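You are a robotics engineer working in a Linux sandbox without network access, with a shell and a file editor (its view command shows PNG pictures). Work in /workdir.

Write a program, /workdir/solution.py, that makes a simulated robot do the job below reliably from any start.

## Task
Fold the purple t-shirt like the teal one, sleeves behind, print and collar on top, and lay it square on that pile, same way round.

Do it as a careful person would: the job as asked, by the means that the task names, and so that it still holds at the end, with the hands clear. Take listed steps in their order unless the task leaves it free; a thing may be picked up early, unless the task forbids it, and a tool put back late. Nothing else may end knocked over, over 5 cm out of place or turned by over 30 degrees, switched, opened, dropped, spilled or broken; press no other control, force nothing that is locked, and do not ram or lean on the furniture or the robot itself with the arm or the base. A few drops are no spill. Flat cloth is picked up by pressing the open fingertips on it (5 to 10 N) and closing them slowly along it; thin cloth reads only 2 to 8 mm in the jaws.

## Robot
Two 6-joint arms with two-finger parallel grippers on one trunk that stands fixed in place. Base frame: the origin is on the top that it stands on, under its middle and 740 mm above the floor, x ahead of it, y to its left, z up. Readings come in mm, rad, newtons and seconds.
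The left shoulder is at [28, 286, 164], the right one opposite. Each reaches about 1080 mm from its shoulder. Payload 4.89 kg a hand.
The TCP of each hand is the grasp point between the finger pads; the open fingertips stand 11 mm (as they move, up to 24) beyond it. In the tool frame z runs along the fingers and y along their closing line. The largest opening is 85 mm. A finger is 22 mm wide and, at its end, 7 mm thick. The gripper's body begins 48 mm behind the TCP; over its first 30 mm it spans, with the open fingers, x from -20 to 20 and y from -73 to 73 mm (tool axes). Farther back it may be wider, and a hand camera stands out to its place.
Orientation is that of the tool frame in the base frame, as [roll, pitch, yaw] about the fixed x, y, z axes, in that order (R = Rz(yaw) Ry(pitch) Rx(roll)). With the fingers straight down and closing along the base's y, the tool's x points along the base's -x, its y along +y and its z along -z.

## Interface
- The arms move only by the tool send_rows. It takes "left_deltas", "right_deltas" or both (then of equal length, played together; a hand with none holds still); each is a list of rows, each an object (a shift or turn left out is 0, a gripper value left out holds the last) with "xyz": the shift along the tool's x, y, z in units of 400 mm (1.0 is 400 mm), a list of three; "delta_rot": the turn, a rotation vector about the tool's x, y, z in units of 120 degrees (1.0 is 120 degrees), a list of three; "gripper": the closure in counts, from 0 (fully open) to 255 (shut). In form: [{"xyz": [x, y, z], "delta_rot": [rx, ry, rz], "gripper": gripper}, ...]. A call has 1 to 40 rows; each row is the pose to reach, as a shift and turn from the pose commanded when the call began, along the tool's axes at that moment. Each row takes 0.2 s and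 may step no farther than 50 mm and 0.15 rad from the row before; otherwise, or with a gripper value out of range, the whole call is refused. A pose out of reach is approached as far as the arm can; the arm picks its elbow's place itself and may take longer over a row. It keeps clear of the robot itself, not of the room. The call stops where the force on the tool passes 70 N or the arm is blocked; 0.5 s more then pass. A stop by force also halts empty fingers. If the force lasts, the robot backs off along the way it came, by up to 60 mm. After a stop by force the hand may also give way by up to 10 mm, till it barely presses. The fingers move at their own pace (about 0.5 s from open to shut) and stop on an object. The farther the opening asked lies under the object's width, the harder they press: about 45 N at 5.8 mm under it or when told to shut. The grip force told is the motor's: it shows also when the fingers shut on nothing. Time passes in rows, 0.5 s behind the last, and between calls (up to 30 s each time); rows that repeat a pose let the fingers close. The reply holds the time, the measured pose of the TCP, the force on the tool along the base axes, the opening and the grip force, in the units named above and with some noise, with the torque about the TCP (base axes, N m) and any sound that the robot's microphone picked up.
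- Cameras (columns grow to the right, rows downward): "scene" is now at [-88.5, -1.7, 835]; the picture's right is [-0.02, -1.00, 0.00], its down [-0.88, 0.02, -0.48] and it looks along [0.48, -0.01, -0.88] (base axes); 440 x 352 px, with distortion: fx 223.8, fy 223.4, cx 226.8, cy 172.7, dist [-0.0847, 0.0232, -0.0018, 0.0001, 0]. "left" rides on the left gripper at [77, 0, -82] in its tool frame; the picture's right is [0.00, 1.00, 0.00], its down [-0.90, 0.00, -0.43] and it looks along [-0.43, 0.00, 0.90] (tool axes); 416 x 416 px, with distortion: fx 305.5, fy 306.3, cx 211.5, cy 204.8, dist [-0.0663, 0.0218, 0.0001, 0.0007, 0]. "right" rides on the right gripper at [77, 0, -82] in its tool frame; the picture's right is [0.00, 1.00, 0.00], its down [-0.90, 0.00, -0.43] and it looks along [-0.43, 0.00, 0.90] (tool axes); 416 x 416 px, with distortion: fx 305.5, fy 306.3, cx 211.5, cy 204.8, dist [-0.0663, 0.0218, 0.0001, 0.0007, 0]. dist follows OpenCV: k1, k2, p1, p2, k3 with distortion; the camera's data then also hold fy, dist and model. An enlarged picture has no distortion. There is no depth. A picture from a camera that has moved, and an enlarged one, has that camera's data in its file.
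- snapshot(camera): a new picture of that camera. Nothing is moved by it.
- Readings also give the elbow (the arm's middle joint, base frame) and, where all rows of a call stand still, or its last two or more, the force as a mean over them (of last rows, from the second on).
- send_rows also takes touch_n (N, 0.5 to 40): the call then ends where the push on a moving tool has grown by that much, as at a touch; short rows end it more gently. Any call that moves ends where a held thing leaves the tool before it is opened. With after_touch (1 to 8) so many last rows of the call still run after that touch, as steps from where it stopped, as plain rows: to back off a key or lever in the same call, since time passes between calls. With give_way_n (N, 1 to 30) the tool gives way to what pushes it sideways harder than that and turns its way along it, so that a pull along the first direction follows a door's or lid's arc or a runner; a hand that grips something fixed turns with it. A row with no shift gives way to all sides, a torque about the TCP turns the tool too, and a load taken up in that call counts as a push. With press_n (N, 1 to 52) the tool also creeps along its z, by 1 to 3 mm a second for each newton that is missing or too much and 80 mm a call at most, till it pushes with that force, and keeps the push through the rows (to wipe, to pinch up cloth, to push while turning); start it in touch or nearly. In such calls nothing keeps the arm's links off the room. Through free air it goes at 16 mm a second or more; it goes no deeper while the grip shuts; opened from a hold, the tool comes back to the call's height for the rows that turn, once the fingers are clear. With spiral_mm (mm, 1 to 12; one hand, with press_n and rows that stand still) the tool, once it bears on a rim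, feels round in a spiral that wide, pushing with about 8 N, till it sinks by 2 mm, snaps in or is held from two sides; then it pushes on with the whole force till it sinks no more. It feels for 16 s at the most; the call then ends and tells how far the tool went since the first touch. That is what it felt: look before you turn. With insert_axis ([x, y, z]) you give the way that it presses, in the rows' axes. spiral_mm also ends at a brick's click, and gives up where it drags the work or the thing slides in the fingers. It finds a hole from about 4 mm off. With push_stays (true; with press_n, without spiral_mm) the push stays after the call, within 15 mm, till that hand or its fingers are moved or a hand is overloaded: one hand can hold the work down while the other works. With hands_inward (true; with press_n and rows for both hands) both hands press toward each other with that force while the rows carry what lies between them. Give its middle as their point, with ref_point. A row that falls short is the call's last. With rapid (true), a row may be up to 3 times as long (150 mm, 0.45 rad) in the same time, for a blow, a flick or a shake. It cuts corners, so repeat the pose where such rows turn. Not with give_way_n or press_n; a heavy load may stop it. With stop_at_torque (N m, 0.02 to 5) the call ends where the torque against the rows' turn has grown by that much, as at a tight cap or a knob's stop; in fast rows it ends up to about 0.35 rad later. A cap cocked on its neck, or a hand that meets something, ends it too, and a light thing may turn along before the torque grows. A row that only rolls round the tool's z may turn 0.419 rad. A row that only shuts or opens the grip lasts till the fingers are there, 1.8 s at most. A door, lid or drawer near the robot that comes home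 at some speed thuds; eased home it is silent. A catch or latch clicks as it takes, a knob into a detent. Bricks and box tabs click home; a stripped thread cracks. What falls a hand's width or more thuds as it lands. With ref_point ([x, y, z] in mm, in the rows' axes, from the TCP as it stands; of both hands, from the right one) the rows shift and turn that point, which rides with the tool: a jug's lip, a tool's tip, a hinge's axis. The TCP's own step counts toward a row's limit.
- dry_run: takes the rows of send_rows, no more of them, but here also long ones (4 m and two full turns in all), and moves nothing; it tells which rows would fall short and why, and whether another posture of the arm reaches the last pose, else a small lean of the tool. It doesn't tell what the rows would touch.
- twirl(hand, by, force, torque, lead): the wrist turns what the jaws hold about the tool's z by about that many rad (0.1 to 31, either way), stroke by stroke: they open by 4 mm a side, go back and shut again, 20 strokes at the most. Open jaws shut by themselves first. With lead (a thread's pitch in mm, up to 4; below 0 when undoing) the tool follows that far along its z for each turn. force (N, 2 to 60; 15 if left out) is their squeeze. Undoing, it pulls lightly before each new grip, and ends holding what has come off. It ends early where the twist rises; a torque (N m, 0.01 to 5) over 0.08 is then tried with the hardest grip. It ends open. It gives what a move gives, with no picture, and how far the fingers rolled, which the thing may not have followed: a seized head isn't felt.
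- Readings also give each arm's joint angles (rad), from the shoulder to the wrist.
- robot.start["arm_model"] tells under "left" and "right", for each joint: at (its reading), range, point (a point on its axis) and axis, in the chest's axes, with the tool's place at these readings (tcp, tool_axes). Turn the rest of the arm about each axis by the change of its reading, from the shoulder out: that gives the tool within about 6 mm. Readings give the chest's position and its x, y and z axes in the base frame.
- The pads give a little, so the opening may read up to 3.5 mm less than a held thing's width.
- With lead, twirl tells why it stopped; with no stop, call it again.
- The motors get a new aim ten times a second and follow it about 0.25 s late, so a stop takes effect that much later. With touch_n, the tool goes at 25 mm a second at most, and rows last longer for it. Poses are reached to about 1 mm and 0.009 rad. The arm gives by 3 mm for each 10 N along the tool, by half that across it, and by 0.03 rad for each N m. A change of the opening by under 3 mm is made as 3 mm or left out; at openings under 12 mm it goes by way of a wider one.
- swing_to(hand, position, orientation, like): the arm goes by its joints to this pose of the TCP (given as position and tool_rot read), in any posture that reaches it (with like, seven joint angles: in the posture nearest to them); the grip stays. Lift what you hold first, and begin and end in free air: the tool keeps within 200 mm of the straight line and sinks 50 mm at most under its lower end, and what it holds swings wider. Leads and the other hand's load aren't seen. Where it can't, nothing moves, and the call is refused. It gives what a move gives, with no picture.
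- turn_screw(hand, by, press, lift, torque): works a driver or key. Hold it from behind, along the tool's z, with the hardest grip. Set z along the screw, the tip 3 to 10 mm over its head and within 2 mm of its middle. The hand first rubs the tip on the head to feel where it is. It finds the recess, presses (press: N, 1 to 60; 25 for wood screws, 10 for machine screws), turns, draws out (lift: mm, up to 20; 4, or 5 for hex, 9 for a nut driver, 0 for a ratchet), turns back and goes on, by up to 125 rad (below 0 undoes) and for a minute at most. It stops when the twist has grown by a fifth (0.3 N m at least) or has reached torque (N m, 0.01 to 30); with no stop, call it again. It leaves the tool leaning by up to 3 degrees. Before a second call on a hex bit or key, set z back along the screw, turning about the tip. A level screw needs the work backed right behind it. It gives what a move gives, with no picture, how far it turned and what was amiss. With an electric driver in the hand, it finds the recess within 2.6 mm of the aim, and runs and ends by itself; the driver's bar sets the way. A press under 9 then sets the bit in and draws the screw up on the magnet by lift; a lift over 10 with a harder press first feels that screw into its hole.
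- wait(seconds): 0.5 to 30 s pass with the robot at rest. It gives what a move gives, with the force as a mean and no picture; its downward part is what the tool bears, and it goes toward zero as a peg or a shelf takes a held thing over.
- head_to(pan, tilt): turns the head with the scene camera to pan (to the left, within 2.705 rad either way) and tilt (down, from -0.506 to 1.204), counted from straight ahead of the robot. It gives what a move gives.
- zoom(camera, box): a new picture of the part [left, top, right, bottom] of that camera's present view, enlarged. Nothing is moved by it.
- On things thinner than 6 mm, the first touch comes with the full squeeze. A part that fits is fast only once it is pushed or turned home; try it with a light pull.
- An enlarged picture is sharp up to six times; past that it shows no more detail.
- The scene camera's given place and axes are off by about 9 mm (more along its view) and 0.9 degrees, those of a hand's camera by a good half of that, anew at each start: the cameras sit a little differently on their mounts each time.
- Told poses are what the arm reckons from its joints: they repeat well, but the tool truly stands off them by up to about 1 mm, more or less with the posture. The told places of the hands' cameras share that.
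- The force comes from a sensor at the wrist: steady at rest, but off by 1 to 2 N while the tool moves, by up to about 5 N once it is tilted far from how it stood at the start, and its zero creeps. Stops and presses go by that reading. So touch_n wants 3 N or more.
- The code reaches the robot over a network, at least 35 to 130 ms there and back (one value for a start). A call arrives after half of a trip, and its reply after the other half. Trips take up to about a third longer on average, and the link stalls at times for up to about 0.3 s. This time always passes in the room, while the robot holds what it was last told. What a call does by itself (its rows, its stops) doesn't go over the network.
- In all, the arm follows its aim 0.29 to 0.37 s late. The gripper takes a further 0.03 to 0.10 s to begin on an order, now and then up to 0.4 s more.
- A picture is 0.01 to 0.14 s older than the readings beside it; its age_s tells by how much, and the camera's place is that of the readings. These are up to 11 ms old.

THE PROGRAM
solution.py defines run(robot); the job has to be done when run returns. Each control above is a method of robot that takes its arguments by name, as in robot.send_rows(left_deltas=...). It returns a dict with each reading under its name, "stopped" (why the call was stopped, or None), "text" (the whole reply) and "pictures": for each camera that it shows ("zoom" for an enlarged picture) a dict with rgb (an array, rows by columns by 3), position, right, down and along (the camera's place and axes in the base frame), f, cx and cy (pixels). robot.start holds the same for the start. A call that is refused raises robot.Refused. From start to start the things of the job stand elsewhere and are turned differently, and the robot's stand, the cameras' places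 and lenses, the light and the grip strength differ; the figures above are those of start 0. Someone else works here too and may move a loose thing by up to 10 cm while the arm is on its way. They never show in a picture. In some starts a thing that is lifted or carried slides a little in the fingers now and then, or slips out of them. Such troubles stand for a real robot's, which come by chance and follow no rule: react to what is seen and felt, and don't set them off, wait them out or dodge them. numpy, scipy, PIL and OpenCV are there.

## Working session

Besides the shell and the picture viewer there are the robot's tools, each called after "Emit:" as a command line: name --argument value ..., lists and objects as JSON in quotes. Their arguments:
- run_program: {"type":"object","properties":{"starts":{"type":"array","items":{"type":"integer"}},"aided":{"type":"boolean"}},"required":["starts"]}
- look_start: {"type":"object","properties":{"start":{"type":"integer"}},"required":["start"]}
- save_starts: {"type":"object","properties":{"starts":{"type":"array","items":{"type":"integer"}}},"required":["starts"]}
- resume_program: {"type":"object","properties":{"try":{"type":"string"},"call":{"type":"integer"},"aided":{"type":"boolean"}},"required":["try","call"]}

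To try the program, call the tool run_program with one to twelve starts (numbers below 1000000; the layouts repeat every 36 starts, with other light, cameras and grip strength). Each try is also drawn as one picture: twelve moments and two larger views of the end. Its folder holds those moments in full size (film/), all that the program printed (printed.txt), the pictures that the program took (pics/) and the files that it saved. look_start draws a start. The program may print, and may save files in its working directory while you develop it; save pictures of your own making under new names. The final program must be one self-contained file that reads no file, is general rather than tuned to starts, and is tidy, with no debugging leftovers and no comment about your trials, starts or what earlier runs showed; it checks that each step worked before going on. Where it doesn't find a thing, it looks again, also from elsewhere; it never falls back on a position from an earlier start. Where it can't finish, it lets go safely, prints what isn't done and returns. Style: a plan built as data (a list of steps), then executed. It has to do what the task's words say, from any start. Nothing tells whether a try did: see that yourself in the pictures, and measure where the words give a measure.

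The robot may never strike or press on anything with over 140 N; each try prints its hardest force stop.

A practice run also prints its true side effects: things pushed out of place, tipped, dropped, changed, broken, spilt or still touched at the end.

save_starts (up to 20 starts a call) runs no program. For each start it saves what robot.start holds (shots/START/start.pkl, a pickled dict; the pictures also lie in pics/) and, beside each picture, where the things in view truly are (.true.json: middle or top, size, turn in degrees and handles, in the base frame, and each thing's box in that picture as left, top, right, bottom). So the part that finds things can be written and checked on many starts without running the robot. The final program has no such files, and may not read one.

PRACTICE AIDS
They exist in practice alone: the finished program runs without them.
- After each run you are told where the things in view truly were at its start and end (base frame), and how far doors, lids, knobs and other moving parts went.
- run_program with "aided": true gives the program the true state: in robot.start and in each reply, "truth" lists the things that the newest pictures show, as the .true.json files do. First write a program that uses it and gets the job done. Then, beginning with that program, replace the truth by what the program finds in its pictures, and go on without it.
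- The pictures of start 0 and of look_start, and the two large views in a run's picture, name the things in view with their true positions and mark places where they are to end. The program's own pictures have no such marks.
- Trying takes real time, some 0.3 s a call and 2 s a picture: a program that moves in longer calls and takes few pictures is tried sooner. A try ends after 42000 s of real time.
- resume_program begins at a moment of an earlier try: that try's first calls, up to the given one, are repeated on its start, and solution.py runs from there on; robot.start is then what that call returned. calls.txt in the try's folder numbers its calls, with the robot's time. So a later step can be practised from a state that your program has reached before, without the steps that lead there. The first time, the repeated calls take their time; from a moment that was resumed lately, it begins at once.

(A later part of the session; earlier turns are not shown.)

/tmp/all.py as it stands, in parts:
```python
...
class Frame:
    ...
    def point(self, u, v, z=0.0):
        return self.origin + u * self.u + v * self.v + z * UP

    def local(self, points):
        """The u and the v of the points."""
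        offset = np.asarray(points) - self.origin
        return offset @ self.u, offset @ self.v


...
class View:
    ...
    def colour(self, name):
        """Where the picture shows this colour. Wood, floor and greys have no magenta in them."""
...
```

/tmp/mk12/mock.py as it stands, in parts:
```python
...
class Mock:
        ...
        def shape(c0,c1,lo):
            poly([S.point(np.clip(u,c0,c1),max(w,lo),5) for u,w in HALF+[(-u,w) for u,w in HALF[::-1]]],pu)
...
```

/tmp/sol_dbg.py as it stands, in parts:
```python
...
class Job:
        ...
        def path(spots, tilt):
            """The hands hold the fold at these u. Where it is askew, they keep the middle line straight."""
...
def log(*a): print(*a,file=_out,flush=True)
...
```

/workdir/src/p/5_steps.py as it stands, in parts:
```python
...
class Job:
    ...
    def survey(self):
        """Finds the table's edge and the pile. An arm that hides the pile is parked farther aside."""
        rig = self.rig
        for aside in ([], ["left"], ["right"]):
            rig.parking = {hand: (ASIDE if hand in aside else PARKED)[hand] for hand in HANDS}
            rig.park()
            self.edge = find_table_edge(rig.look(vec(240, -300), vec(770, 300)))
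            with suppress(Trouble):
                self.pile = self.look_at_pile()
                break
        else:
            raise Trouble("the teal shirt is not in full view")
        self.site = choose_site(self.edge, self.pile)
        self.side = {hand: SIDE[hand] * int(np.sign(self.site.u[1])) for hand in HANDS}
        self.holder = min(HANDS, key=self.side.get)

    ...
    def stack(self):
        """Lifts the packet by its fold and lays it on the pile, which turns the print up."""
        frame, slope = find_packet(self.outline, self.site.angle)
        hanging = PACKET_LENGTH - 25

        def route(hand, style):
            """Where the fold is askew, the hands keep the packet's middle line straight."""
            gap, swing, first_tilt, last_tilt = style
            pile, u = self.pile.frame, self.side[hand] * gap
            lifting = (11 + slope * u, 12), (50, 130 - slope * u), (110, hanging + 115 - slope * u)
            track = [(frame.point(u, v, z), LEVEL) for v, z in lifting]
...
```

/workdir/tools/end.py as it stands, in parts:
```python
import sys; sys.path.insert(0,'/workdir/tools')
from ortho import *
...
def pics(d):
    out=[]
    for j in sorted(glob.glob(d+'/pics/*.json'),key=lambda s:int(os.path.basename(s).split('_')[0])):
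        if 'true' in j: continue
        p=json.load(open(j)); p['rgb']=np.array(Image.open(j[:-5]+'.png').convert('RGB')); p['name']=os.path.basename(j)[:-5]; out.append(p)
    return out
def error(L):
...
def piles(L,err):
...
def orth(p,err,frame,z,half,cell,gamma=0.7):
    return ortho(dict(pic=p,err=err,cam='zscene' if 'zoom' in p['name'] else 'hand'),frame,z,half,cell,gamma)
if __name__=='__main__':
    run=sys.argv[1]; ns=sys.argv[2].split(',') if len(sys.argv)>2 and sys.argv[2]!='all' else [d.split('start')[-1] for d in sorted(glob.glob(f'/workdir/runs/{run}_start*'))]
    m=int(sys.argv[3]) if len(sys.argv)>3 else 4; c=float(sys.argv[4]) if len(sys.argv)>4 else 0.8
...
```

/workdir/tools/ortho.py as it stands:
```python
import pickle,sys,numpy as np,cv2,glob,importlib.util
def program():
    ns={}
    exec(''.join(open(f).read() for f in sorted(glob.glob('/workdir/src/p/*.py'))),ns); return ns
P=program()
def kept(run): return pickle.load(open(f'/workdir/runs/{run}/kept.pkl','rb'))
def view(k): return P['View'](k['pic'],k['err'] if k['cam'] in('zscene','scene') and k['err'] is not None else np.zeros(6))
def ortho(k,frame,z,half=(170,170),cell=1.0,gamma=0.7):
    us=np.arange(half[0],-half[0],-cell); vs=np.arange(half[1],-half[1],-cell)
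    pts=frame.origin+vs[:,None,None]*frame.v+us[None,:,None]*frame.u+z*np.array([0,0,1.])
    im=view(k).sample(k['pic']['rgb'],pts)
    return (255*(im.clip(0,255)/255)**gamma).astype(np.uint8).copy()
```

View /workdir/view/b.png

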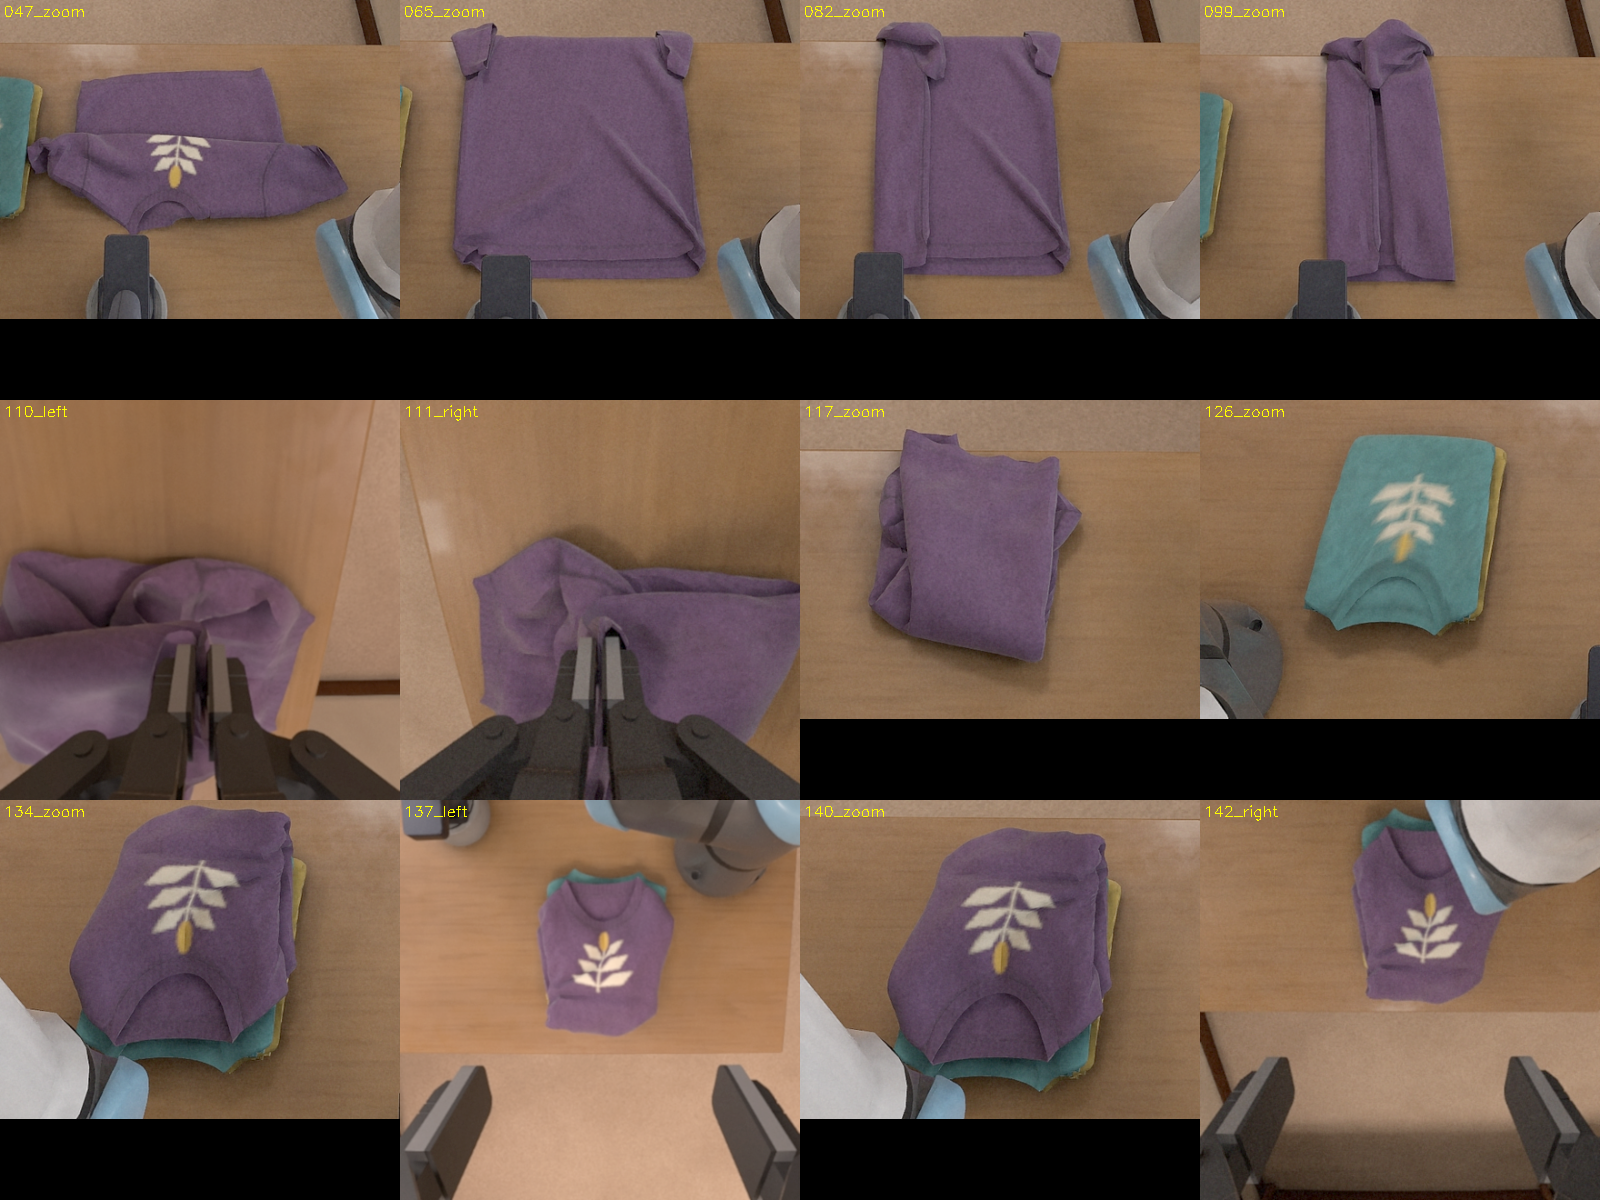

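```bash
cd /workdir && cat > tools/stk.py <<'E'
import sys; sys.path.insert(0,'/workdir/tools')
from end import *
# stk.py RUN... : packet before and after the first stacking
def shirt(p,err,z):
    v=P['View'](p,err); return P['Outline'](v,v.colour('purple'),z,'s')
A=[]
for run in sys.argv[1].split(','):
  for d in sorted(glob.glob(f'/workdir/runs/{run}_start*')):
    n=d.split('start')[-1]; L=pics(d); err=error(L); Q=piles(L[:20],err); F=Q[0][1].frame
    Z=[p for p in L if 'zoom' in p['name']]
    close=[b for a,b in zip(Z,Z[1:]) if int(a['name'].split('_')[0])+1==int(b['name'].split('_')[0]) and a['f']<460 and P['View'](b,err).colour('purple').mean()>0.08]
    for a,b in zip(close,close[1:]):
        try: o=shirt(b,err,62); o0=shirt(a,err,12)
        except Exception: continue
        if P['length']((o.middle-F.origin)[:2])<60 and P['length']((o0.middle-F.origin)[:2])>120: break
    else: print(n,'none'); continue
    edge=P['find_table_edge'](P['View'](Z[4],err)); site=P['choose_site'](edge,Q[0][1])
    fr,slope=P['find_packet'](o0,site.angle); u0,v0=fr.local(o0.rim); u,v=F.local(o.rim)
    mid=np.abs(u)<50
    print(f"{n} edge {edge:.0f} site {np.degrees(site.angle):.0f} pile {F.origin[:2].round()} fold at {fr.origin[:2].round()} slope {slope:.2f} L0 {v0.max():.0f} W0 {np.ptp(u0):.0f} | top {v.max()-114.5:.0f} bottom {-v.min()-114.5:.0f} L {np.ptp(v):.0f} shift {(v.max()+v.min())/2:.0f} side {(u.max()+u.min())/2:.0f}")
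    im=orth(a,err,P['Frame'](fr.point(0,115),fr.angle),12,(130,150),1.3); cv2.putText(im,n,(3,16),0,0.55,(255,255,0),1)
    im2=orth(b,err,F,62,(130,150),1.3); c=1.3; h,ww=im2.shape[:2]
    cv2.rectangle(im2,(int(ww/2-94.5/c),int(h/2-114.5/c)),(int(ww/2+94.5/c),int(h/2+114.5/c)),(255,255,0),1)
    A.append(np.hstack([im,im2]))
m=4; A+=[A[0]*0]*(-len(A)%m)
cv2.imwrite('/workdir/view/b.png',np.vstack([np.hstack(A[i:i+m]) for i in range(0,len(A),m)])[...,::-1])
E
python3 tools/stk.py 030,032
```

```text
144 edge 550 site -8 pile [256. 260.] fold at [299. -82.] slope -0.04 L0 221 W0 182 | top 13 bottom 11 L 253 shift 1 side 9
145 edge 546 site -8 pile [303. 244.] fold at [ 85. -53.] slope 0.12 L0 436 W0 181 | top 15 bottom 6 L 250 shift 5 side -3
146 edge 448 site 0 pile [125. 215.] fold at [231. -75.] slope -0.01 L0 222 W0 188 | top 24 bottom 5 L 258 shift 10 side 4
147 edge 500 site -16 pile [291. 216.] fold at [266. -97.] slope -0.04 L0 215 W0 180 | top 26 bottom 3 L 258 shift 11 side 1
148 edge 598 site 0 pile [260. 280.] fold at [360. -41.] slope -0.00 L0 219 W0 184 | top -5 bottom 5 L 229 shift -5 side 12
149 edge 550 site -12 pile [284. 242.] fold at [299. -93.] slope 0.00 L0 216 W0 177 | top 21 bottom -1 L 249 shift 11 side 6
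150 edge 496 site -16 pile [216. 179.] fold at [268. -97.] slope -0.03 L0 223 W0 186 | top 14 bottom 1 L 244 shift 7 side 5
151 edge 448 site 0 pile [200. 118.] fold at [ 225. -152.] slope 0.02 L0 207 W0 172 | top 16 bottom -1 L 244 shift 9 side 3
152 edge 602 site 0 pile [284. 283.] fold at [360. -56.] slope -0.04 L0 223 W0 179 | top 2 bottom 4 L 235 shift -1 side 4
153 edge 550 site -8 pile [240. 255.] fold at [297. -70.] slope -0.03 L0 217 W0 180 | top 18 bottom 7 L 254 shift 5 side 2
154 edge 598 site 0 pile [284. 274.] fold at [344. -55.] slope -0.02 L0 222 W0 184 | top 25 bottom 1 L 254 shift 12 side 0
155 edge 548 site -4 pile [264. 297.] fold at [296. -51.] slope -0.09 L0 216 W0 180 | top 14 bottom 5 L 248 shift 5 side 3
156 edge 450 site -12 pile [208. 216.] fold at [211. -60.] slope 0.03 L0 213 W0 176 | top -9 bottom 8 L 228 shift -8 side 9
157 edge 448 site -4 pile [198. 220.] fold at [222. -61.] slope 0.04 L0 215 W0 180 | top 11 bottom 0 L 240 shift 5 side 6
158 edge 598 site 0 pile [312. 312.] fold at [346. -44.] slope -0.05 L0 217 W0 185 | top 19 bottom 2 L 250 shift 8 side 1
159 edge 400 site 0 pile [210. 234.] fold at [191. -64.] slope -0.09 L0 218 W0 196 | top -18 bottom 25 L 236 shift -21 side 4
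160 edge 498 site 0 pile [301. 350.] fold at [264. -32.] slope -0.03 L0 218 W0 185 | top 22 bottom 10 L 261 shift 6 side -3
161 edge 498 site 0 pile [317. 312.] fold at [273. -39.] slope -0.03 L0 226 W0 182 | top 6 bottom 9 L 245 shift -1 side -2
162 edge 644 site 172 pile [ 264. -274.] fold at [391.  96.] slope 0.02 L0 220 W0 184 | top -8 bottom 3 L 224 shift -5 side -4
163 edge 498 site -8 pile [293. 342.] fold at [259. -29.] slope -0.01 L0 206 W0 181 | top -14 bottom 20 L 235 shift -17 side 4
164 edge 598 site 0 pile [417. 301.] fold at [343. -65.] slope 0.01 L0 221 W0 179 | top 26 bottom 1 L 256 shift 13 side 7
165 edge 648 site 164 pile [ 246. -228.] fold at [394. 120.] slope -0.01 L0 222 W0 187 | top 0 bottom 4 L 233 shift -2 side 2
166 edge 596 site -4 pile [283. 262.] fold at [347. -70.] slope -0.02 L0 218 W0 188 | top 25 bottom 1 L 255 shift 12 side 5
167 edge 596 site 0 pile [271. 276.] fold at [336. -37.] slope -0.06 L0 220 W0 183 | top 21 bottom 9 L 258 shift 6 side 1
```

View /workdir/view/b.png

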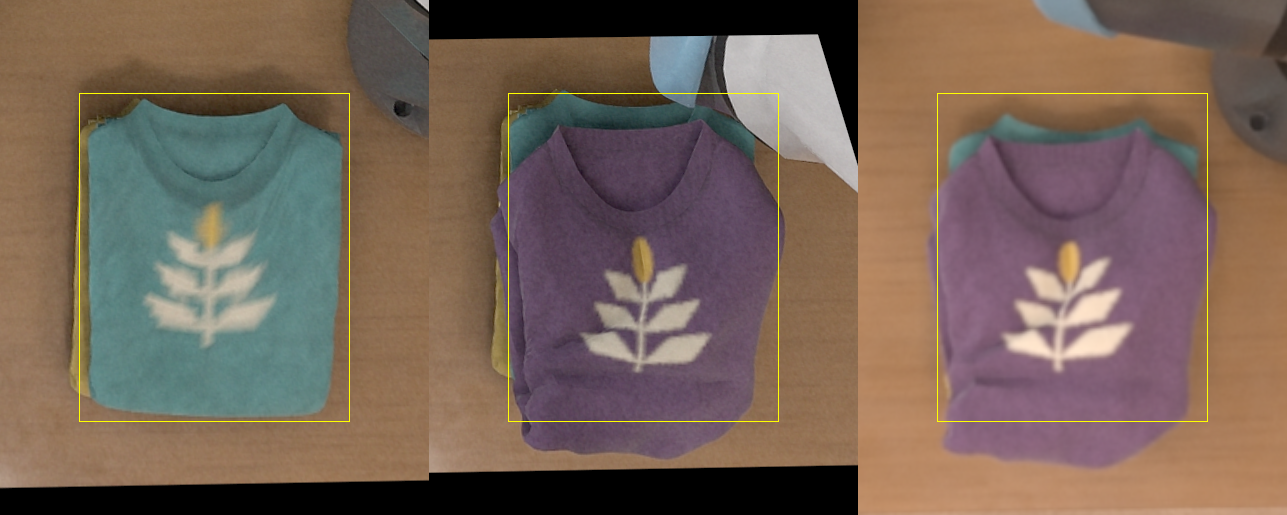

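```bash
cd /workdir && cat src/wrap.py; cat exp/h3.py exp/h4.py; cat tools/ortho.py; cat tools/packs.py; ls runs | awk -F_ '{print $1}' | uniq -c | tail -14; ls runs/031_start84 | head
```

```text
# ======== development wrapper ========
import pickle, time, traceback
_out=open('log.txt','w')
def log(*a): print(*a,file=_out,flush=True)
SPY=[]; CAP=330
class Cap(Exception): pass
class Spy:
    def __init__(s,robot):
        SPY.append(s); s._r=robot; s.start=robot.start; s.Refused=robot.Refused; s.tag=''; s.kept=[]; s.t0=time.time(); s.last=robot.start; s.things={}; s.shirt=None; s.note(robot.start)
    def note(s,r):
        T=r.get('truth')
        if T:
            for t in (T['things'] if isinstance(T,dict) else T):
                s.things[t['name']]=t
                if 'purple' in t['name']: s.shirt=t
    def __getattr__(s,name):
        def call(**k):
            if s.last['clock']>CAP: raise Cap('time cap')
            r=getattr(s._r,name)(**k); s.note(r)
            if 'left_position' in r: s.last=r
            if name=='dry_run':
                if 'short' in r['text']: log('   dry:',r['text'][:210].replace('\n',' | '))
            elif name in('snapshot','zoom'):
                for c,p in r['pictures'].items():
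                    s.kept.append(dict(cam=('z'+k['camera'] if name=='zoom' else c),tag=s.tag,pic=p,truth=s.shirt,things=dict(s.things),t=s.last['clock'],err=getattr(s,'job',None) and s.job.rig.error,
                        cmd={h:(np.array(s.last[h+'_position']),Rotation.from_euler('xyz',s.last[h+'_tool_rot'])) for h in HANDS}))
            else:
                hs=[h for h in HANDS if h+'_deltas' in k]
                log(s.tag,name,len(k[hs[0]+'_deltas']) if hs else '','P' if 'press_n' in k else '','t',r['clock'],'real',round(time.time()-s.t0),r['stopped'] or '',*[f"{h[0]}{np.round(r[h+'_position']).astype(int).tolist()} w{r[h+'_width']}" for h in hs])
                if 'short' in r['text'][:400] or 'sound' in r['text'] or 'thud' in r['text']: log('      text:',[l[:200] for l in r['text'].split('\n') if 'short' in l or 'sound' in l or 'thud' in l])
            return r
        return call
    def save(s): pickle.dump(s.kept,open('kept.pkl','wb'))

MOCK=False; FORCE=True
_run=run
SETBACKS=8; CAP=720
def top_views(job):
    rig=job.rig; p=job.pile.frame; hand='left' if p.origin[1]>0 else 'right'; q=aim(0,QUARTER+0.3)
    for P in (at(p.origin,400)+vec(70,0),at(p.origin,400)+vec(150,-60*SIDE[hand])):
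        if not rig.hindrances({hand:(P,q),OTHER[hand]:(vec(560,300*SIDE[OTHER[hand]],380),None)}):
            rig.move({hand:(P,q),OTHER[hand]:(vec(560,300*SIDE[OTHER[hand]],380),None)},opening=85,rest=1); rig.hand_view(hand); break
    rig.park()
def run(robot):
    spy=Spy(robot)
    def wrapped(f):
        def g(job):
            spy.job=job; spy.tag=f.__name__
            try:
                f(job)
                if f.__name__=='check_pile' and FORCE and job.edge>520 and not job.tries: raise Trouble('forced')
            except Exception as e:
                log('!!',f.__name__,repr(e)); raise
            finally:
                if f.__name__=='check_pile':
                    spy.tag='top'
                    with suppress(Trouble): top_views(job)
                spy.save()
            if f.__name__ in('survey','lay_face_down'): log('site',job.edge,job.pile.frame.origin.round(),round(job.pile.frame.angle,2),job.site.origin,round(job.site.angle,2))
        return g
    lp=Job.sight_shoulders
    def sight_shoulders(job,frame,expected):
        r=lp(job,frame,expected); log('COLLAR',round(expected),np.round(r),'edge',job.edge); return r
    Job.sight_shoulders=sight_shoulders
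    sd=Rig.send
    def send(rig,rows,openings=(),**o):
        try: sd(rig,rows,openings,**o)
        finally:
            if not o and rig.miss(rows[-1])>12: log('   MISS',[(h,np.round(p[0]).tolist()) for h,p in rows[-1].items()],rig.reply['text'][:500].replace('\n',' | '))
    Rig.send=send
    pu=pick_up
    def pick(*a,**k):
        h=pu(*a,**k); log('WAYS',[(w.hand[0],w.style,np.round(w.rotation.apply([1,0,0])[:2],1).tolist(),np.round(w.rotation.apply(UP)[:2],2).tolist(),round(w.cost,1)) for w in h.ways]); return h
    globals()['pick_up']=pick
    W={s.action:wrapped(s.action) for s in PLAN}
    PLAN[:]=[s._replace(action=W[s.action],back_to=[W[b] for b in s.back_to]) for s in PLAN]
    try: _run(spy)
    except Exception as e: print(repr(e)); log(traceback.format_exc())
    spy.save()

MOCK=False; FORCE=False
_run=run; N=[0]
SETBACKS=8; CAP=620
def top_views(job):
    rig=job.rig; p=job.pile.frame; hand='left' if p.origin[1]>0 else 'right'; q=aim(0,QUARTER+0.3)
    for P in (at(p.origin,400)+vec(70,0),at(p.origin,400)+vec(150,-60*SIDE[hand])):
        if not rig.hindrances({hand:(P,q),OTHER[hand]:(vec(560,300*SIDE[OTHER[hand]],380),None)}):
            rig.move({hand:(P,q),OTHER[hand]:(vec(560,300*SIDE[OTHER[hand]],380),None)},opening=85,rest=1); rig.hand_view(hand); break
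    rig.park()
def run(robot):
    spy=Spy(robot)
    def wrapped(f):
        def g(job):
            spy.job=job; spy.tag=f.__name__
            try:
                f(job)
                if f.__name__=='check_face':
                    N[0]+=1
                    if N[0]==2: job.sleeves={job.holder:job.sleeves[job.holder]}
                    if N[0]<=2: raise Trouble('forced')
                if f.__name__=='check_pile' and FORCE and job.edge>520 and not job.tries: raise Trouble('forced')
            except Exception as e:
                log('!!',f.__name__,repr(e)); raise
            finally:
                if f.__name__=='check_pile':
                    spy.tag='top'
                    with suppress(Trouble): top_views(job)
                spy.save()
            if f.__name__ in('survey','lay_face_down'): log('site',job.edge,job.pile.frame.origin.round(),round(job.pile.frame.angle,2),job.site.origin,round(job.site.angle,2))
        return g
    lp=Job.sight_shoulders
    def sight_shoulders(job,frame,expected):
        r=lp(job,frame,expected); log('COLLAR',round(expected),np.round(r),'edge',job.edge); return r
    Job.sight_shoulders=sight_shoulders
    tt=Rig.tauten
    def tauten(rig,shifts):
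        a=length(rig.position('left')-rig.position('right')); tt(rig,shifts); log('TAUT',round(a),round(length(rig.position('left')-rig.position('right'))),rig.reply['left_contact_force'],rig.reply['right_contact_force'])
        rig.look(vec(0,-520),vec(700,520,500))
    Rig.tauten=tauten
    sd=Rig.send
    def send(rig,rows,openings=(),**o):
        try: sd(rig,rows,openings,**o)
        finally:
            if not o and rig.miss(rows[-1])>12: log('   MISS',[(h,np.round(p[0]).tolist()) for h,p in rows[-1].items()],rig.reply['text'][:500].replace('\n',' | '))
    Rig.send=send
    pu=pick_up
    def pick(*a,**k):
        h=pu(*a,**k); log('WAYS',[(w.hand[0],w.style,np.round(w.rotation.apply([1,0,0])[:2],1).tolist(),np.round(w.rotation.apply(UP)[:2],2).tolist(),round(w.cost,1)) for w in h.ways]); return h
    globals()['pick_up']=pick
    W={s.action:wrapped(s.action) for s in PLAN}
    PLAN[:]=[s._replace(action=W[s.action],back_to=[W[b] for b in s.back_to]) for s in PLAN]
    try: _run(spy)
    except Exception as e: print(repr(e)); log(traceback.format_exc())
    spy.save()
import pickle,sys,numpy as np,cv2,glob,importlib.util
def program():
    ns={}
    exec(''.join(open(f).read() for f in sorted(glob.glob('/workdir/src/p/*.py'))),ns); return ns
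P=program()
def kept(run): return pickle.load(open(f'/workdir/runs/{run}/kept.pkl','rb'))
def view(k): return P['View'](k['pic'],k['err'] if k['cam'] in('zscene','scene') and k['err'] is not None else np.zeros(6))
def ortho(k,frame,z,half=(170,170),cell=1.0,gamma=0.7):
    us=np.arange(half[0],-half[0],-cell); vs=np.arange(half[1],-half[1],-cell)
    pts=frame.origin+vs[:,None,None]*frame.v+us[None,:,None]*frame.u+z*np.array([0,0,1.])
    im=view(k).sample(k['pic']['rgb'],pts)
    return (255*(im.clip(0,255)/255)**gamma).astype(np.uint8).copy()
import sys; sys.path.insert(0,'/workdir/tools')
from ortho import *
# packs.py RUN starts: packet before stacking (mirrored, as if turned over) above the result
A=[];B=[]; c=0.95
for n in sys.argv[2].split(','):
    K=kept(f'{sys.argv[1]}_start{n}')
    L=[k for k in K if k['tag']=='check_packet']
    if not L: continue
    k=L[-1]; v=view(k); o=P['Outline'](v,v.colour('purple'),12,'s')
    ang=float([l for l in open(f'/workdir/runs/{sys.argv[1]}_start{n}/log.txt') if l.startswith('site')][-1].split()[-1])
    f,w,d=o.box(ang); u,vv=f.local(o.rim)
    e=(abs(u)<65)&(vv<0); sl,off=np.polyfit(u[e],vv[e],1)
    st=np.arange(-85,75,10.); lo,hi=P['rim_span'](o,f,st); ms,mo=np.polyfit(st,(lo+hi)/2,1)
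    im=ortho(k,f,12,half=(125,140),cell=c)[:,::-1].copy(); h,ww=im.shape[:2]
    cv2.rectangle(im,(int(ww/2-94.5/c),int(h/2-114.5/c)),(int(ww/2+94.5/c),int(h/2+114.5/c)),(255,255,0),1)
    cv2.putText(im,f"{n} {w:.0f}x{d:.0f} skew {np.degrees(np.arctan(sl)+np.arctan(ms)):.1f}",(3,16),0,0.5,(255,255,0),1); A.append(im)
    k=K[-1]; T=[t for kk in K for name,t in kk['things'].items() if 'teal' in name]
    F=P['Frame'](np.array(T[-1]['centre']),np.radians(T[-1]['yaw']+90)) if T else P['find_pile'](view([k for k in K if k['tag']=='survey'][-1])).frame
    im=ortho(k,F,58,half=(125,140),cell=c)
    cv2.rectangle(im,(int(ww/2-94.5/c),int(h/2-114.5/c)),(int(ww/2+94.5/c),int(h/2+114.5/c)),(255,255,0),1)
    t=k['truth']
    if t:
        C=np.array([F.local(np.array(q)) for q in t['corners']])
        for u,v in list(C)+[F.local(np.array(t['neck']))]: cv2.circle(im,(int(ww/2-u/c),int(h/2-v/c)),3,(0,255,0),-1)
        print(n,'u',C[:,0].min().round(),C[:,0].max().round(),'v',C[:,1].min().round(),'neck',np.round(F.local(np.array(t['neck']))),'top',t['top_z'],'hem',[np.round(F.local(np.array(q))).astype(int).tolist() for q in t['own_corners'][:2]])
    B.append(im)
m=int(sys.argv[3]) if len(sys.argv)>3 else 6
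A+=[A[0]*0]*(-len(A)%m); B+=[B[0]*0]*(-len(B)%m)
cv2.imwrite('/workdir/view/b.png',np.vstack([np.hstack(X[i:i+m]) for i in range(0,len(A),m) for X in (A,B)])[...,::-1])
      1 019
      1 020
      1 021
      1 022
      1 023
      1 024
     12 025
     12 026
     12 027
     12 028
     12 029
     12 030
     12 031
     12 032
calls.txt
film
film.png
kept.pkl
log.txt
pics
printed.txt
solution.py
```

```bash
cd /workdir && cat > tools/stk2.py <<'E'
import sys,re; sys.path.insert(0,'/workdir/tools')
from ortho import *
for run in sys.argv[1].split(','):
  for d in sorted(glob.glob(f'/workdir/runs/{run}_start*')):
    name=d.split('/')[-1]
    try: K=kept(name)
    except Exception: continue
    lines=open(d+'/log.txt').read().split('\n')
    idx=[i for i,l in enumerate(lines) if l.startswith('stack') and ' P ' in l]
    if not idx: continue
    i=idx[0]; t=float(lines[i].split(' t ')[1].split()[0])
    ways=[l for l in lines[i:i+3] if l.startswith('WAYS')]
    before=[k for k in K if k['tag']=='check_packet' and k['t']<t]; after=[k for k in K if k['tag']=='check_pile' and k['t']>t and k['cam']=='zscene']
    if not before or len(after)<2: continue
    ang=float([l for l in lines[:i] if l.startswith('site')][-1].split()[-1])
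    v=view(before[-1]); o0=P['Outline'](v,v.colour('purple'),12,'s'); fr,slope=P['find_packet'](o0,ang); u0,v0=fr.local(o0.rim)
    F=P['find_pile'](view([k for k in K if k['tag']=='survey'][-1])).frame
    v=view(after[1]); o=P['Outline'](v,v.colour('purple'),62,'s'); u,vv=F.local(o.rim)
    w=re.findall(r'w([\d.]+)',lines[i]); z=re.findall(r', (-?\d+)\] w',lines[i]); z0=re.findall(r', (-?\d+)\] w',lines[i-1])
    st=re.findall(r"\('(.)', \((.*?)\), \[(.*?)\], \[(.*?)\]",ways[0]) if ways else []
    print(name[:3],name[9:],f"site {np.degrees(ang):.0f} pile {F.origin[:2].round()} L0 {v0.max():.0f} | top {vv.max()-114.5:3.0f} bottom {-vv.min()-114.5:3.0f} shift {(vv.max()+vv.min())/2:3.0f} w {w} z {z0} {z}",[(s[1],s[3]) for s in st])
E
python3 tools/stk2.py 026,027,028,029,031
```

```text
026 10 site 0 pile [283. 273.] L0 225 | top  15 bottom   3 shift   6 w ['7.2', '7.6'] z ['39', '38'] ['36', '33'] [('66, 0, 0.3, 0.3', '-0.0, 0.26'), ('66, 0, 0.6, 0.6', '-0.0, 0.13')]
026 11 site -4 pile [264. 298.] L0 224 | top -11 bottom   9 shift -10 w ['7.1', '6.7'] z ['35', '36'] ['33', '33'] [('66, 0, 0.9, 0.6', '0.0, 0.0'), ('66, 0, 0.9, 0.6', '0.0, 0.0')]
026 17 site -8 pile [315. 311.] L0 225 | top  25 bottom   8 shift   8 w ['7.1', '7.1'] z ['36', '35'] ['33', '33'] [('66, 0.45, 0.9, 0.6', '0.0, 0.0'), ('66, 0, 0.0, 0.0', '0.0, 0.0')]
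026 18 site 172 pile [ 265. -273.] L0 230 | top -20 bottom   8 shift -14 w ['8.3', '7.7'] z ['37', '39'] ['35', '33'] [('66, 0, 0.6, 0.6', '-0.01, -0.13'), ('66, 0, 0.3, 0.3', '-0.02, -0.26')]
026 21 site 168 pile [ 246. -229.] L0 220 | top -14 bottom   6 shift -10 w ['6.5', '7.5'] z ['36', '38'] ['34', '34'] [('66, 0, 0.3, 0.3', '0.0, 0.0'), ('66, 0, 0.0, 0.0', '-0.02, -0.13')]
026 22 site -4 pile [282. 259.] L0 219 | top  14 bottom   6 shift   4 w ['7.6', '7.1'] z ['36', '38'] ['33', '34'] [('66, 0, 0.9, 0.6', '0.0, 0.0'), ('66, 0, 0.6, 0.6', '0.0, 0.0')]
026 23 site 0 pile [270. 273.] L0 232 | top   5 bottom   4 shift   0 w ['6.8', '6.8'] z ['37', '37'] ['32', '32'] [('66, 0.9, 0.6, 0.6', '0.0, 0.0'), ('66, 0.45, 0.9, 0.6', '0.0, 0.0')]
026 28 site -8 pile [257. 281.] L0 213 | top  11 bottom   6 shift   3 w ['6.8', '6.5'] z ['34', '36'] ['33', '33'] [('66, 0, 0.9, 0.6', '0.0, 0.0'), ('66, 0, 0.6, 0.6', '0.0, 0.0')]
026 29 site -8 pile [241. 246.] L0 209 | top   0 bottom   7 shift  -3 w ['8.3', '8.3'] z ['36', '34'] ['32', '32'] [('66, 0.9, 0.6, 0.6', '0.0, 0.0'), ('66, 0.45, 0.9, 0.6', '0.0, 0.0')]
026 4 site 0 pile [259. 281.] L0 224 | top   6 bottom   9 shift  -2 w ['8.8', '7.9'] z ['36', '36'] ['32', '33'] [('66, 0, 0.9, 0.6', '0.0, 0.0'), ('66, 0, 0.9, 0.6', '0.0, 0.0')]
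026 8 site 0 pile [283. 284.] L0 224 | top   6 bottom   2 shift   2 w ['8.0', '8.8'] z ['34', '36'] ['33', '33'] [('66, 0, 0.6, 0.6', '0.0, 0.0'), ('66, 0, 0.6, 0.6', '0.0, 0.0')]
027 18 site 172 pile [ 265. -274.] L0 220 | top -13 bottom   6 shift  -9 w ['6.1', '6.1'] z ['37', '38'] ['33', '35'] [('66, 0, 0.6, 0.6', '-0.01, -0.13'), ('66, 0, 0.3, 0.3', '-0.03, -0.26')]
027 19 site -8 pile [294. 344.] L0 222 | top  13 bottom   5 shift   4 w ['8.4', '7.6'] z ['36', '35'] ['32', '32'] [('66, 0, 0.6, 0.6', '0.0, 0.0'), ('66, 0, 0.6, 0.6', '0.0, 0.0')]
027 36 site -8 pile [255. 259.] L0 212 | top  16 bottom   5 shift   6 w ['7.2', '8.5'] z ['37', '36'] ['33', '33'] [('66, 0, 1.2, 0.6', '0.0, 0.0'), ('66, 0, 0.6, 0.6', '0.0, 0.0')]
027 37 site -8 pile [304. 242.] L0 220 | top  20 bottom   9 shift   5 w ['7.6', '8.0'] z ['37', '37'] ['35', '35'] [('66, 0, 0.6, 0.6', '0.0, 0.13'), ('66, 0, 0.6, 0.6', '0.0, 0.0')]
027 39 site -16 pile [291. 219.] L0 217 | top  13 bottom  11 shift   1 w ['7.5', '7.5'] z ['36', '36'] ['32', '32'] [('66, 0, 0.6, 0.6', '0.0, 0.0'), ('66, 0, 0.3, 0.3', '0.0, 0.0')]
027 41 site -12 pile [286. 244.] L0 218 | top  18 bottom  10 shift   4 w ['7.6', '7.1'] z ['37', '37'] ['32', '33'] [('66, 0.45, 0.6, 0.6', '0.0, 0.0'), ('66, 0, 1.2, 0.6', '0.0, 0.0')]
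027 45 site -8 pile [242. 256.] L0 212 | top  -4 bottom  10 shift  -7 w ['7.1', '7.7'] z ['36', '37'] ['33', '35'] [('66, 0, 0.9, 0.6', '0.01, 0.13'), ('66, 0, 0.6, 0.6', '0.0, 0.0')]
027 60 site 0 pile [303. 325.] L0 209 | top   8 bottom   9 shift  -0 w ['8.0', '8.4'] z ['36', '37'] ['32', '33'] [('66, 0.45, 0.6, 0.6', '0.0, 0.0'), ('66, 0, 0.6, 0.6', '-0.01, 0.13')]
027 61 site -4 pile [297. 275.] L0 219 | top  22 bottom   7 shift   7 w ['7.2', '7.2'] z ['36', '36'] ['32', '33'] [('66, 0, 0.6, 0.6', '0.0, 0.0'), ('66, 0, 0.6, 0.6', '0.0, 0.0')]
027 63 site 0 pile [323. 307.] L0 219 | top   4 bottom   5 shift  -0 w ['8.2', '7.1'] z ['36', '35'] ['34', '33'] [('66, 0.45, 0.9, 0.6', '0.0, 0.0'), ('66, 0, 0.0, 0.0', '0.0, 0.0')]
027 67 site 0 pile [300. 302.] L0 220 | top  13 bottom   4 shift   4 w ['6.4', '7.3'] z ['37', '37'] ['33', '33'] [('66, 0.45, 0.9, 0.6', '0.0, 0.0'), ('66, 0, 0.6, 0.6', '0.0, 0.13')]
027 70 site 0 pile [298. 375.] L0 228 | top  -3 bottom   8 shift  -5 w ['8.5', '7.0'] z ['36', '37'] ['32', '32'] [('66, 0, 0.6, 0.6', '0.0, 0.0'), ('66, 0, 0.6, 0.6', '0.0, 0.0')]
028 101 site -8 pile [241. 244.] L0 221 | top  17 bottom   6 shift   6 w ['7.9', '8.3'] z ['37', '36'] ['32', '33'] [('66, 0.9, 0.6, 0.6', '0.0, 0.0'), ('66, 0.45, 0.9, 0.6', '0.0, 0.0')]
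028 50 site 0 pile [314. 312.] L0 224 | top  15 bottom   6 shift   4 w ['7.3', '7.6'] z ['37', '38'] ['34', '34'] [('66, 0, 0.6, 0.6', '0.0, 0.0'), ('66, 0, 0.6, 0.6', '0.0, 0.0')]
028 56 site 0 pile [419. 304.] L0 220 | top  21 bottom  17 shift   2 w ['7.9', '7.3'] z ['36', '36'] ['32', '33'] [('66, 0, 0.6, 0.6', '0.0, 0.0'), ('66, 0, 0.3, 0.3', '0.0, 0.0')]
028 62 site 0 pile [298. 379.] L0 218 | top  -1 bottom   3 shift  -2 w ['6.2', '4.7'] z ['37', '36'] ['32', '32'] [('66, 0, 0.6, 0.6', '0.0, 0.0'), ('66, 0, 0.9, 0.6', '0.0, 0.0')]
028 66 site -12 pile [208. 207.] L0 215 | top  -7 bottom   6 shift  -6 w ['4.0', '8.0'] z ['37', '37'] ['32', '32'] [('66, 0, 1.2, 0.6', '0.0, 0.0'), ('66, 0, 0.6, 0.6', '0.0, 0.0')]
028 74 site -8 pile [125. 215.] L0 212 | top   9 bottom  10 shift  -1 w ['6.8', '7.9'] z ['35', '37'] ['34', '34'] [('66, 0.9, 0.6, 0.6', '0.01, 0.13'), ('66, 0.45, 1.2, 0.6', '0.01, 0.13')]
028 79 site 0 pile [199. 119.] L0 210 | top  20 bottom   6 shift   7 w ['8.8', '7.5'] z ['36', '36'] ['33', '33'] [('66, 0, 0.6, 0.6', '0.0, 0.0'), ('66, 0, 0.6, 0.6', '0.0, 0.0')]
028 84 site -8 pile [208. 219.] L0 218 | top  11 bottom   2 shift   5 w ['8.2', '6.1'] z ['37', '36'] ['33', '32'] [('66, 0.45, 0.9, 0.6', '0.0, 0.0'), ('66, 0.45, 0.6, 0.6', '0.0, 0.0')]
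028 87 site -8 pile [210. 234.] L0 206 | top  -6 bottom  19 shift -13 w ['4.0', '7.9'] z ['34', '36'] ['30', '33'] [('66, 0.9, 0.9, 0.6', '0.0, 0.0'), ('66, 0.45, 1.2, 0.6', '0.0, 0.0')]
028 90 site 172 pile [ 263. -272.] L0 216 | top  -3 bottom  12 shift  -7 w ['7.7', '7.7'] z ['37', '37'] ['33', '32'] [('66, 0, 0.6, 0.6', '-0.01, -0.13'), ('66, 0, 0.3, 0.3', '-0.01, -0.26')]
028 93 site 168 pile [ 246. -228.] L0 219 | top -12 bottom   8 shift -10 w ['6.5', '6.5'] z ['38', '37'] ['32', '33'] [('66, 0, 0.6, 0.6', '-0.06, -0.25'), ('66, 0, 0.3, 0.3', '-0.06, -0.25')]
029 108 site -8 pile [254. 259.] L0 217 | top  24 bottom   9 shift   8 w ['7.2', '6.8'] z ['37', '37'] ['33', '34'] [('66, 0, 0.9, 0.6', '0.01, 0.13'), ('66, 0, 0.6, 0.6', '0.0, 0.0')]
029 110 site 0 pile [125. 214.] L0 209 | top  13 bottom  12 shift   0 w ['8.6', '8.2'] z ['34', '36'] ['32', '34'] [('66, 0.9, 0.6, 0.6', '0.0, 0.0'), ('66, 0.45, 1.2, 0.6', '0.0, 0.0')]
029 112 site 0 pile [257. 283.] L0 214 | top  11 bottom  13 shift  -1 w ['8.1', '7.6'] z ['37', '37'] ['32', '32'] [('66, 0, 0.9, 0.6', '0.0, 0.0'), ('66, 0, 0.9, 0.6', '0.0, 0.0')]
029 114 site -16 pile [216. 179.] L0 216 | top  19 bottom   5 shift   7 w ['7.6', '8.4'] z ['37', '37'] ['34', '33'] [('66, 0, 0.9, 0.6', '0.04, 0.12'), ('66, 0, 0.6, 0.6', '0.0, 0.0')]
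029 115 site 0 pile [201. 119.] L0 217 | top   3 bottom  16 shift  -7 w ['7.3', '7.9'] z ['36', '36'] ['32', '32'] [('66, 0, 0.6, 0.6', '0.0, 0.0'), ('66, 0, 0.6, 0.6', '0.0, 0.0')]
029 117 site -8 pile [239. 257.] L0 222 | top  15 bottom   4 shift   6 w ['7.9', '6.9'] z ['34', '36'] ['32', '34'] [('66, 0.45, 0.9, 0.6', '0.0, 0.0'), ('66, 0, 0.6, 0.6', '0.02, 0.13')]
029 120 site -12 pile [206. 217.] L0 216 | top   4 bottom   4 shift   0 w ['8.0', '8.4'] z ['36', '36'] ['33', '32'] [('66, 0.45, 0.9, 0.6', '0.0, 0.0'), ('66, 0.45, 0.6, 0.6', '0.0, 0.0')]
029 121 site -8 pile [198. 219.] L0 211 | top  13 bottom  -1 shift   7 w ['8.0', '7.6'] z ['36', '36'] ['33', '32'] [('66, 0.9, 0.6, 0.6', '0.0, 0.0'), ('66, 0.45, 0.9, 0.6', '0.0, 0.0')]
029 123 site 0 pile [210. 231.] L0 212 | top -28 bottom  24 shift -26 w ['7.5', '8.1'] z ['34', '34'] ['32', '32'] [('66, 0.9, 0.6, 0.6', '0.0, 0.0'), ('66, 0.45, 0.9, 0.6', '0.0, 0.0')]
029 129 site 164 pile [ 246. -227.] L0 216 | top  -9 bottom   7 shift  -8 w ['6.4', '6.9'] z ['38', '39'] ['32', '34'] [('66, 0, 0.6, 0.6', '-0.06, -0.25'), ('66, 0, 0.3, 0.3', '-0.06, -0.25')]
029 137 site 0 pile [241. 244.] L0 220 | top  -6 bottom   7 shift  -6 w ['8.0', '6.8'] z ['37', '36'] ['32', '32'] [('66, 0.9, 0.6, 0.6', '0.0, 0.0'), ('66, 0.45, 0.9, 0.6', '0.0, 0.0')]
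031 101 site 0 pile [241. 243.] L0 218 | top   5 bottom  11 shift  -3 w ['4.3', '7.9'] z ['37', '34'] ['32', '32'] [('66, 0.9, 0.6, 0.6', '0.0, 0.0'), ('66, 0.45, 0.9, 0.6', '0.0, 0.0')]
031 84 site -12 pile [208. 219.] L0 217 | top  21 bottom   5 shift   8 w ['6.8', '8.2'] z ['37', '38'] ['33', '32'] [('66, 0.45, 0.9, 0.6', '0.0, 0.0'), ('66, 0.0, 0.6, 0.6', '0.03, 0.13')]
031 85 site -4 pile [198. 222.] L0 216 | top  16 bottom   5 shift   6 w ['7.9', '7.9'] z ['37', '36'] ['32', '34'] [('66, 0.9, 0.6, 0.6', '0.0, 0.0'), ('66, 0.45, 0.9, 0.6', '0.0, 0.0')]
031 86 site 0 pile [312. 313.] L0 215 | top  22 bottom   3 shift   9 w ['7.7', '7.2'] z ['34', '36'] ['34', '32'] [('66, 0.0, 0.6, 0.6', '0.0, 0.0'), ('66, 0.0, 0.6, 0.6', '0.0, 0.0')]
031 88 site 0 pile [300. 348.] L0 217 | top  10 bottom   8 shift   1 w ['7.2', '6.4'] z ['36', '35'] ['32', '33'] [('66, 0.45, 1.2, 0.6', '0.0, 0.0'), ('66, 0.0, 0.0, 0.0', '0.0, 0.0')]
031 89 site 0 pile [316. 308.] L0 220 | top  28 bottom   1 shift  14 w ['6.3', '8.4'] z ['34', '34'] ['32', '33'] [('66, 0.45, 0.6, 0.6', '0.0, 0.0'), ('66, 0.0, 0.0, 0.0', '0.0, 0.0')]
031 91 site -8 pile [292. 343.] L0 212 | top  -6 bottom   9 shift  -7 w ['6.8', '8.3'] z ['34', '36'] ['32', '32'] [('66, 0.0, 0.6, 0.6', '0.0, 0.0'), ('66, 0.0, 0.6, 0.6', '0.0, 0.0')]
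031 92 site 0 pile [418. 303.] L0 219 | top  24 bottom   7 shift   8 w ['8.7', '8.7'] z ['36', '36'] ['33', '32'] [('66, 0.0, 0.6, 0.6', '0.0, 0.0'), ('66, 0.0, 0.3, 0.3', '0.0, 0.0')]
```

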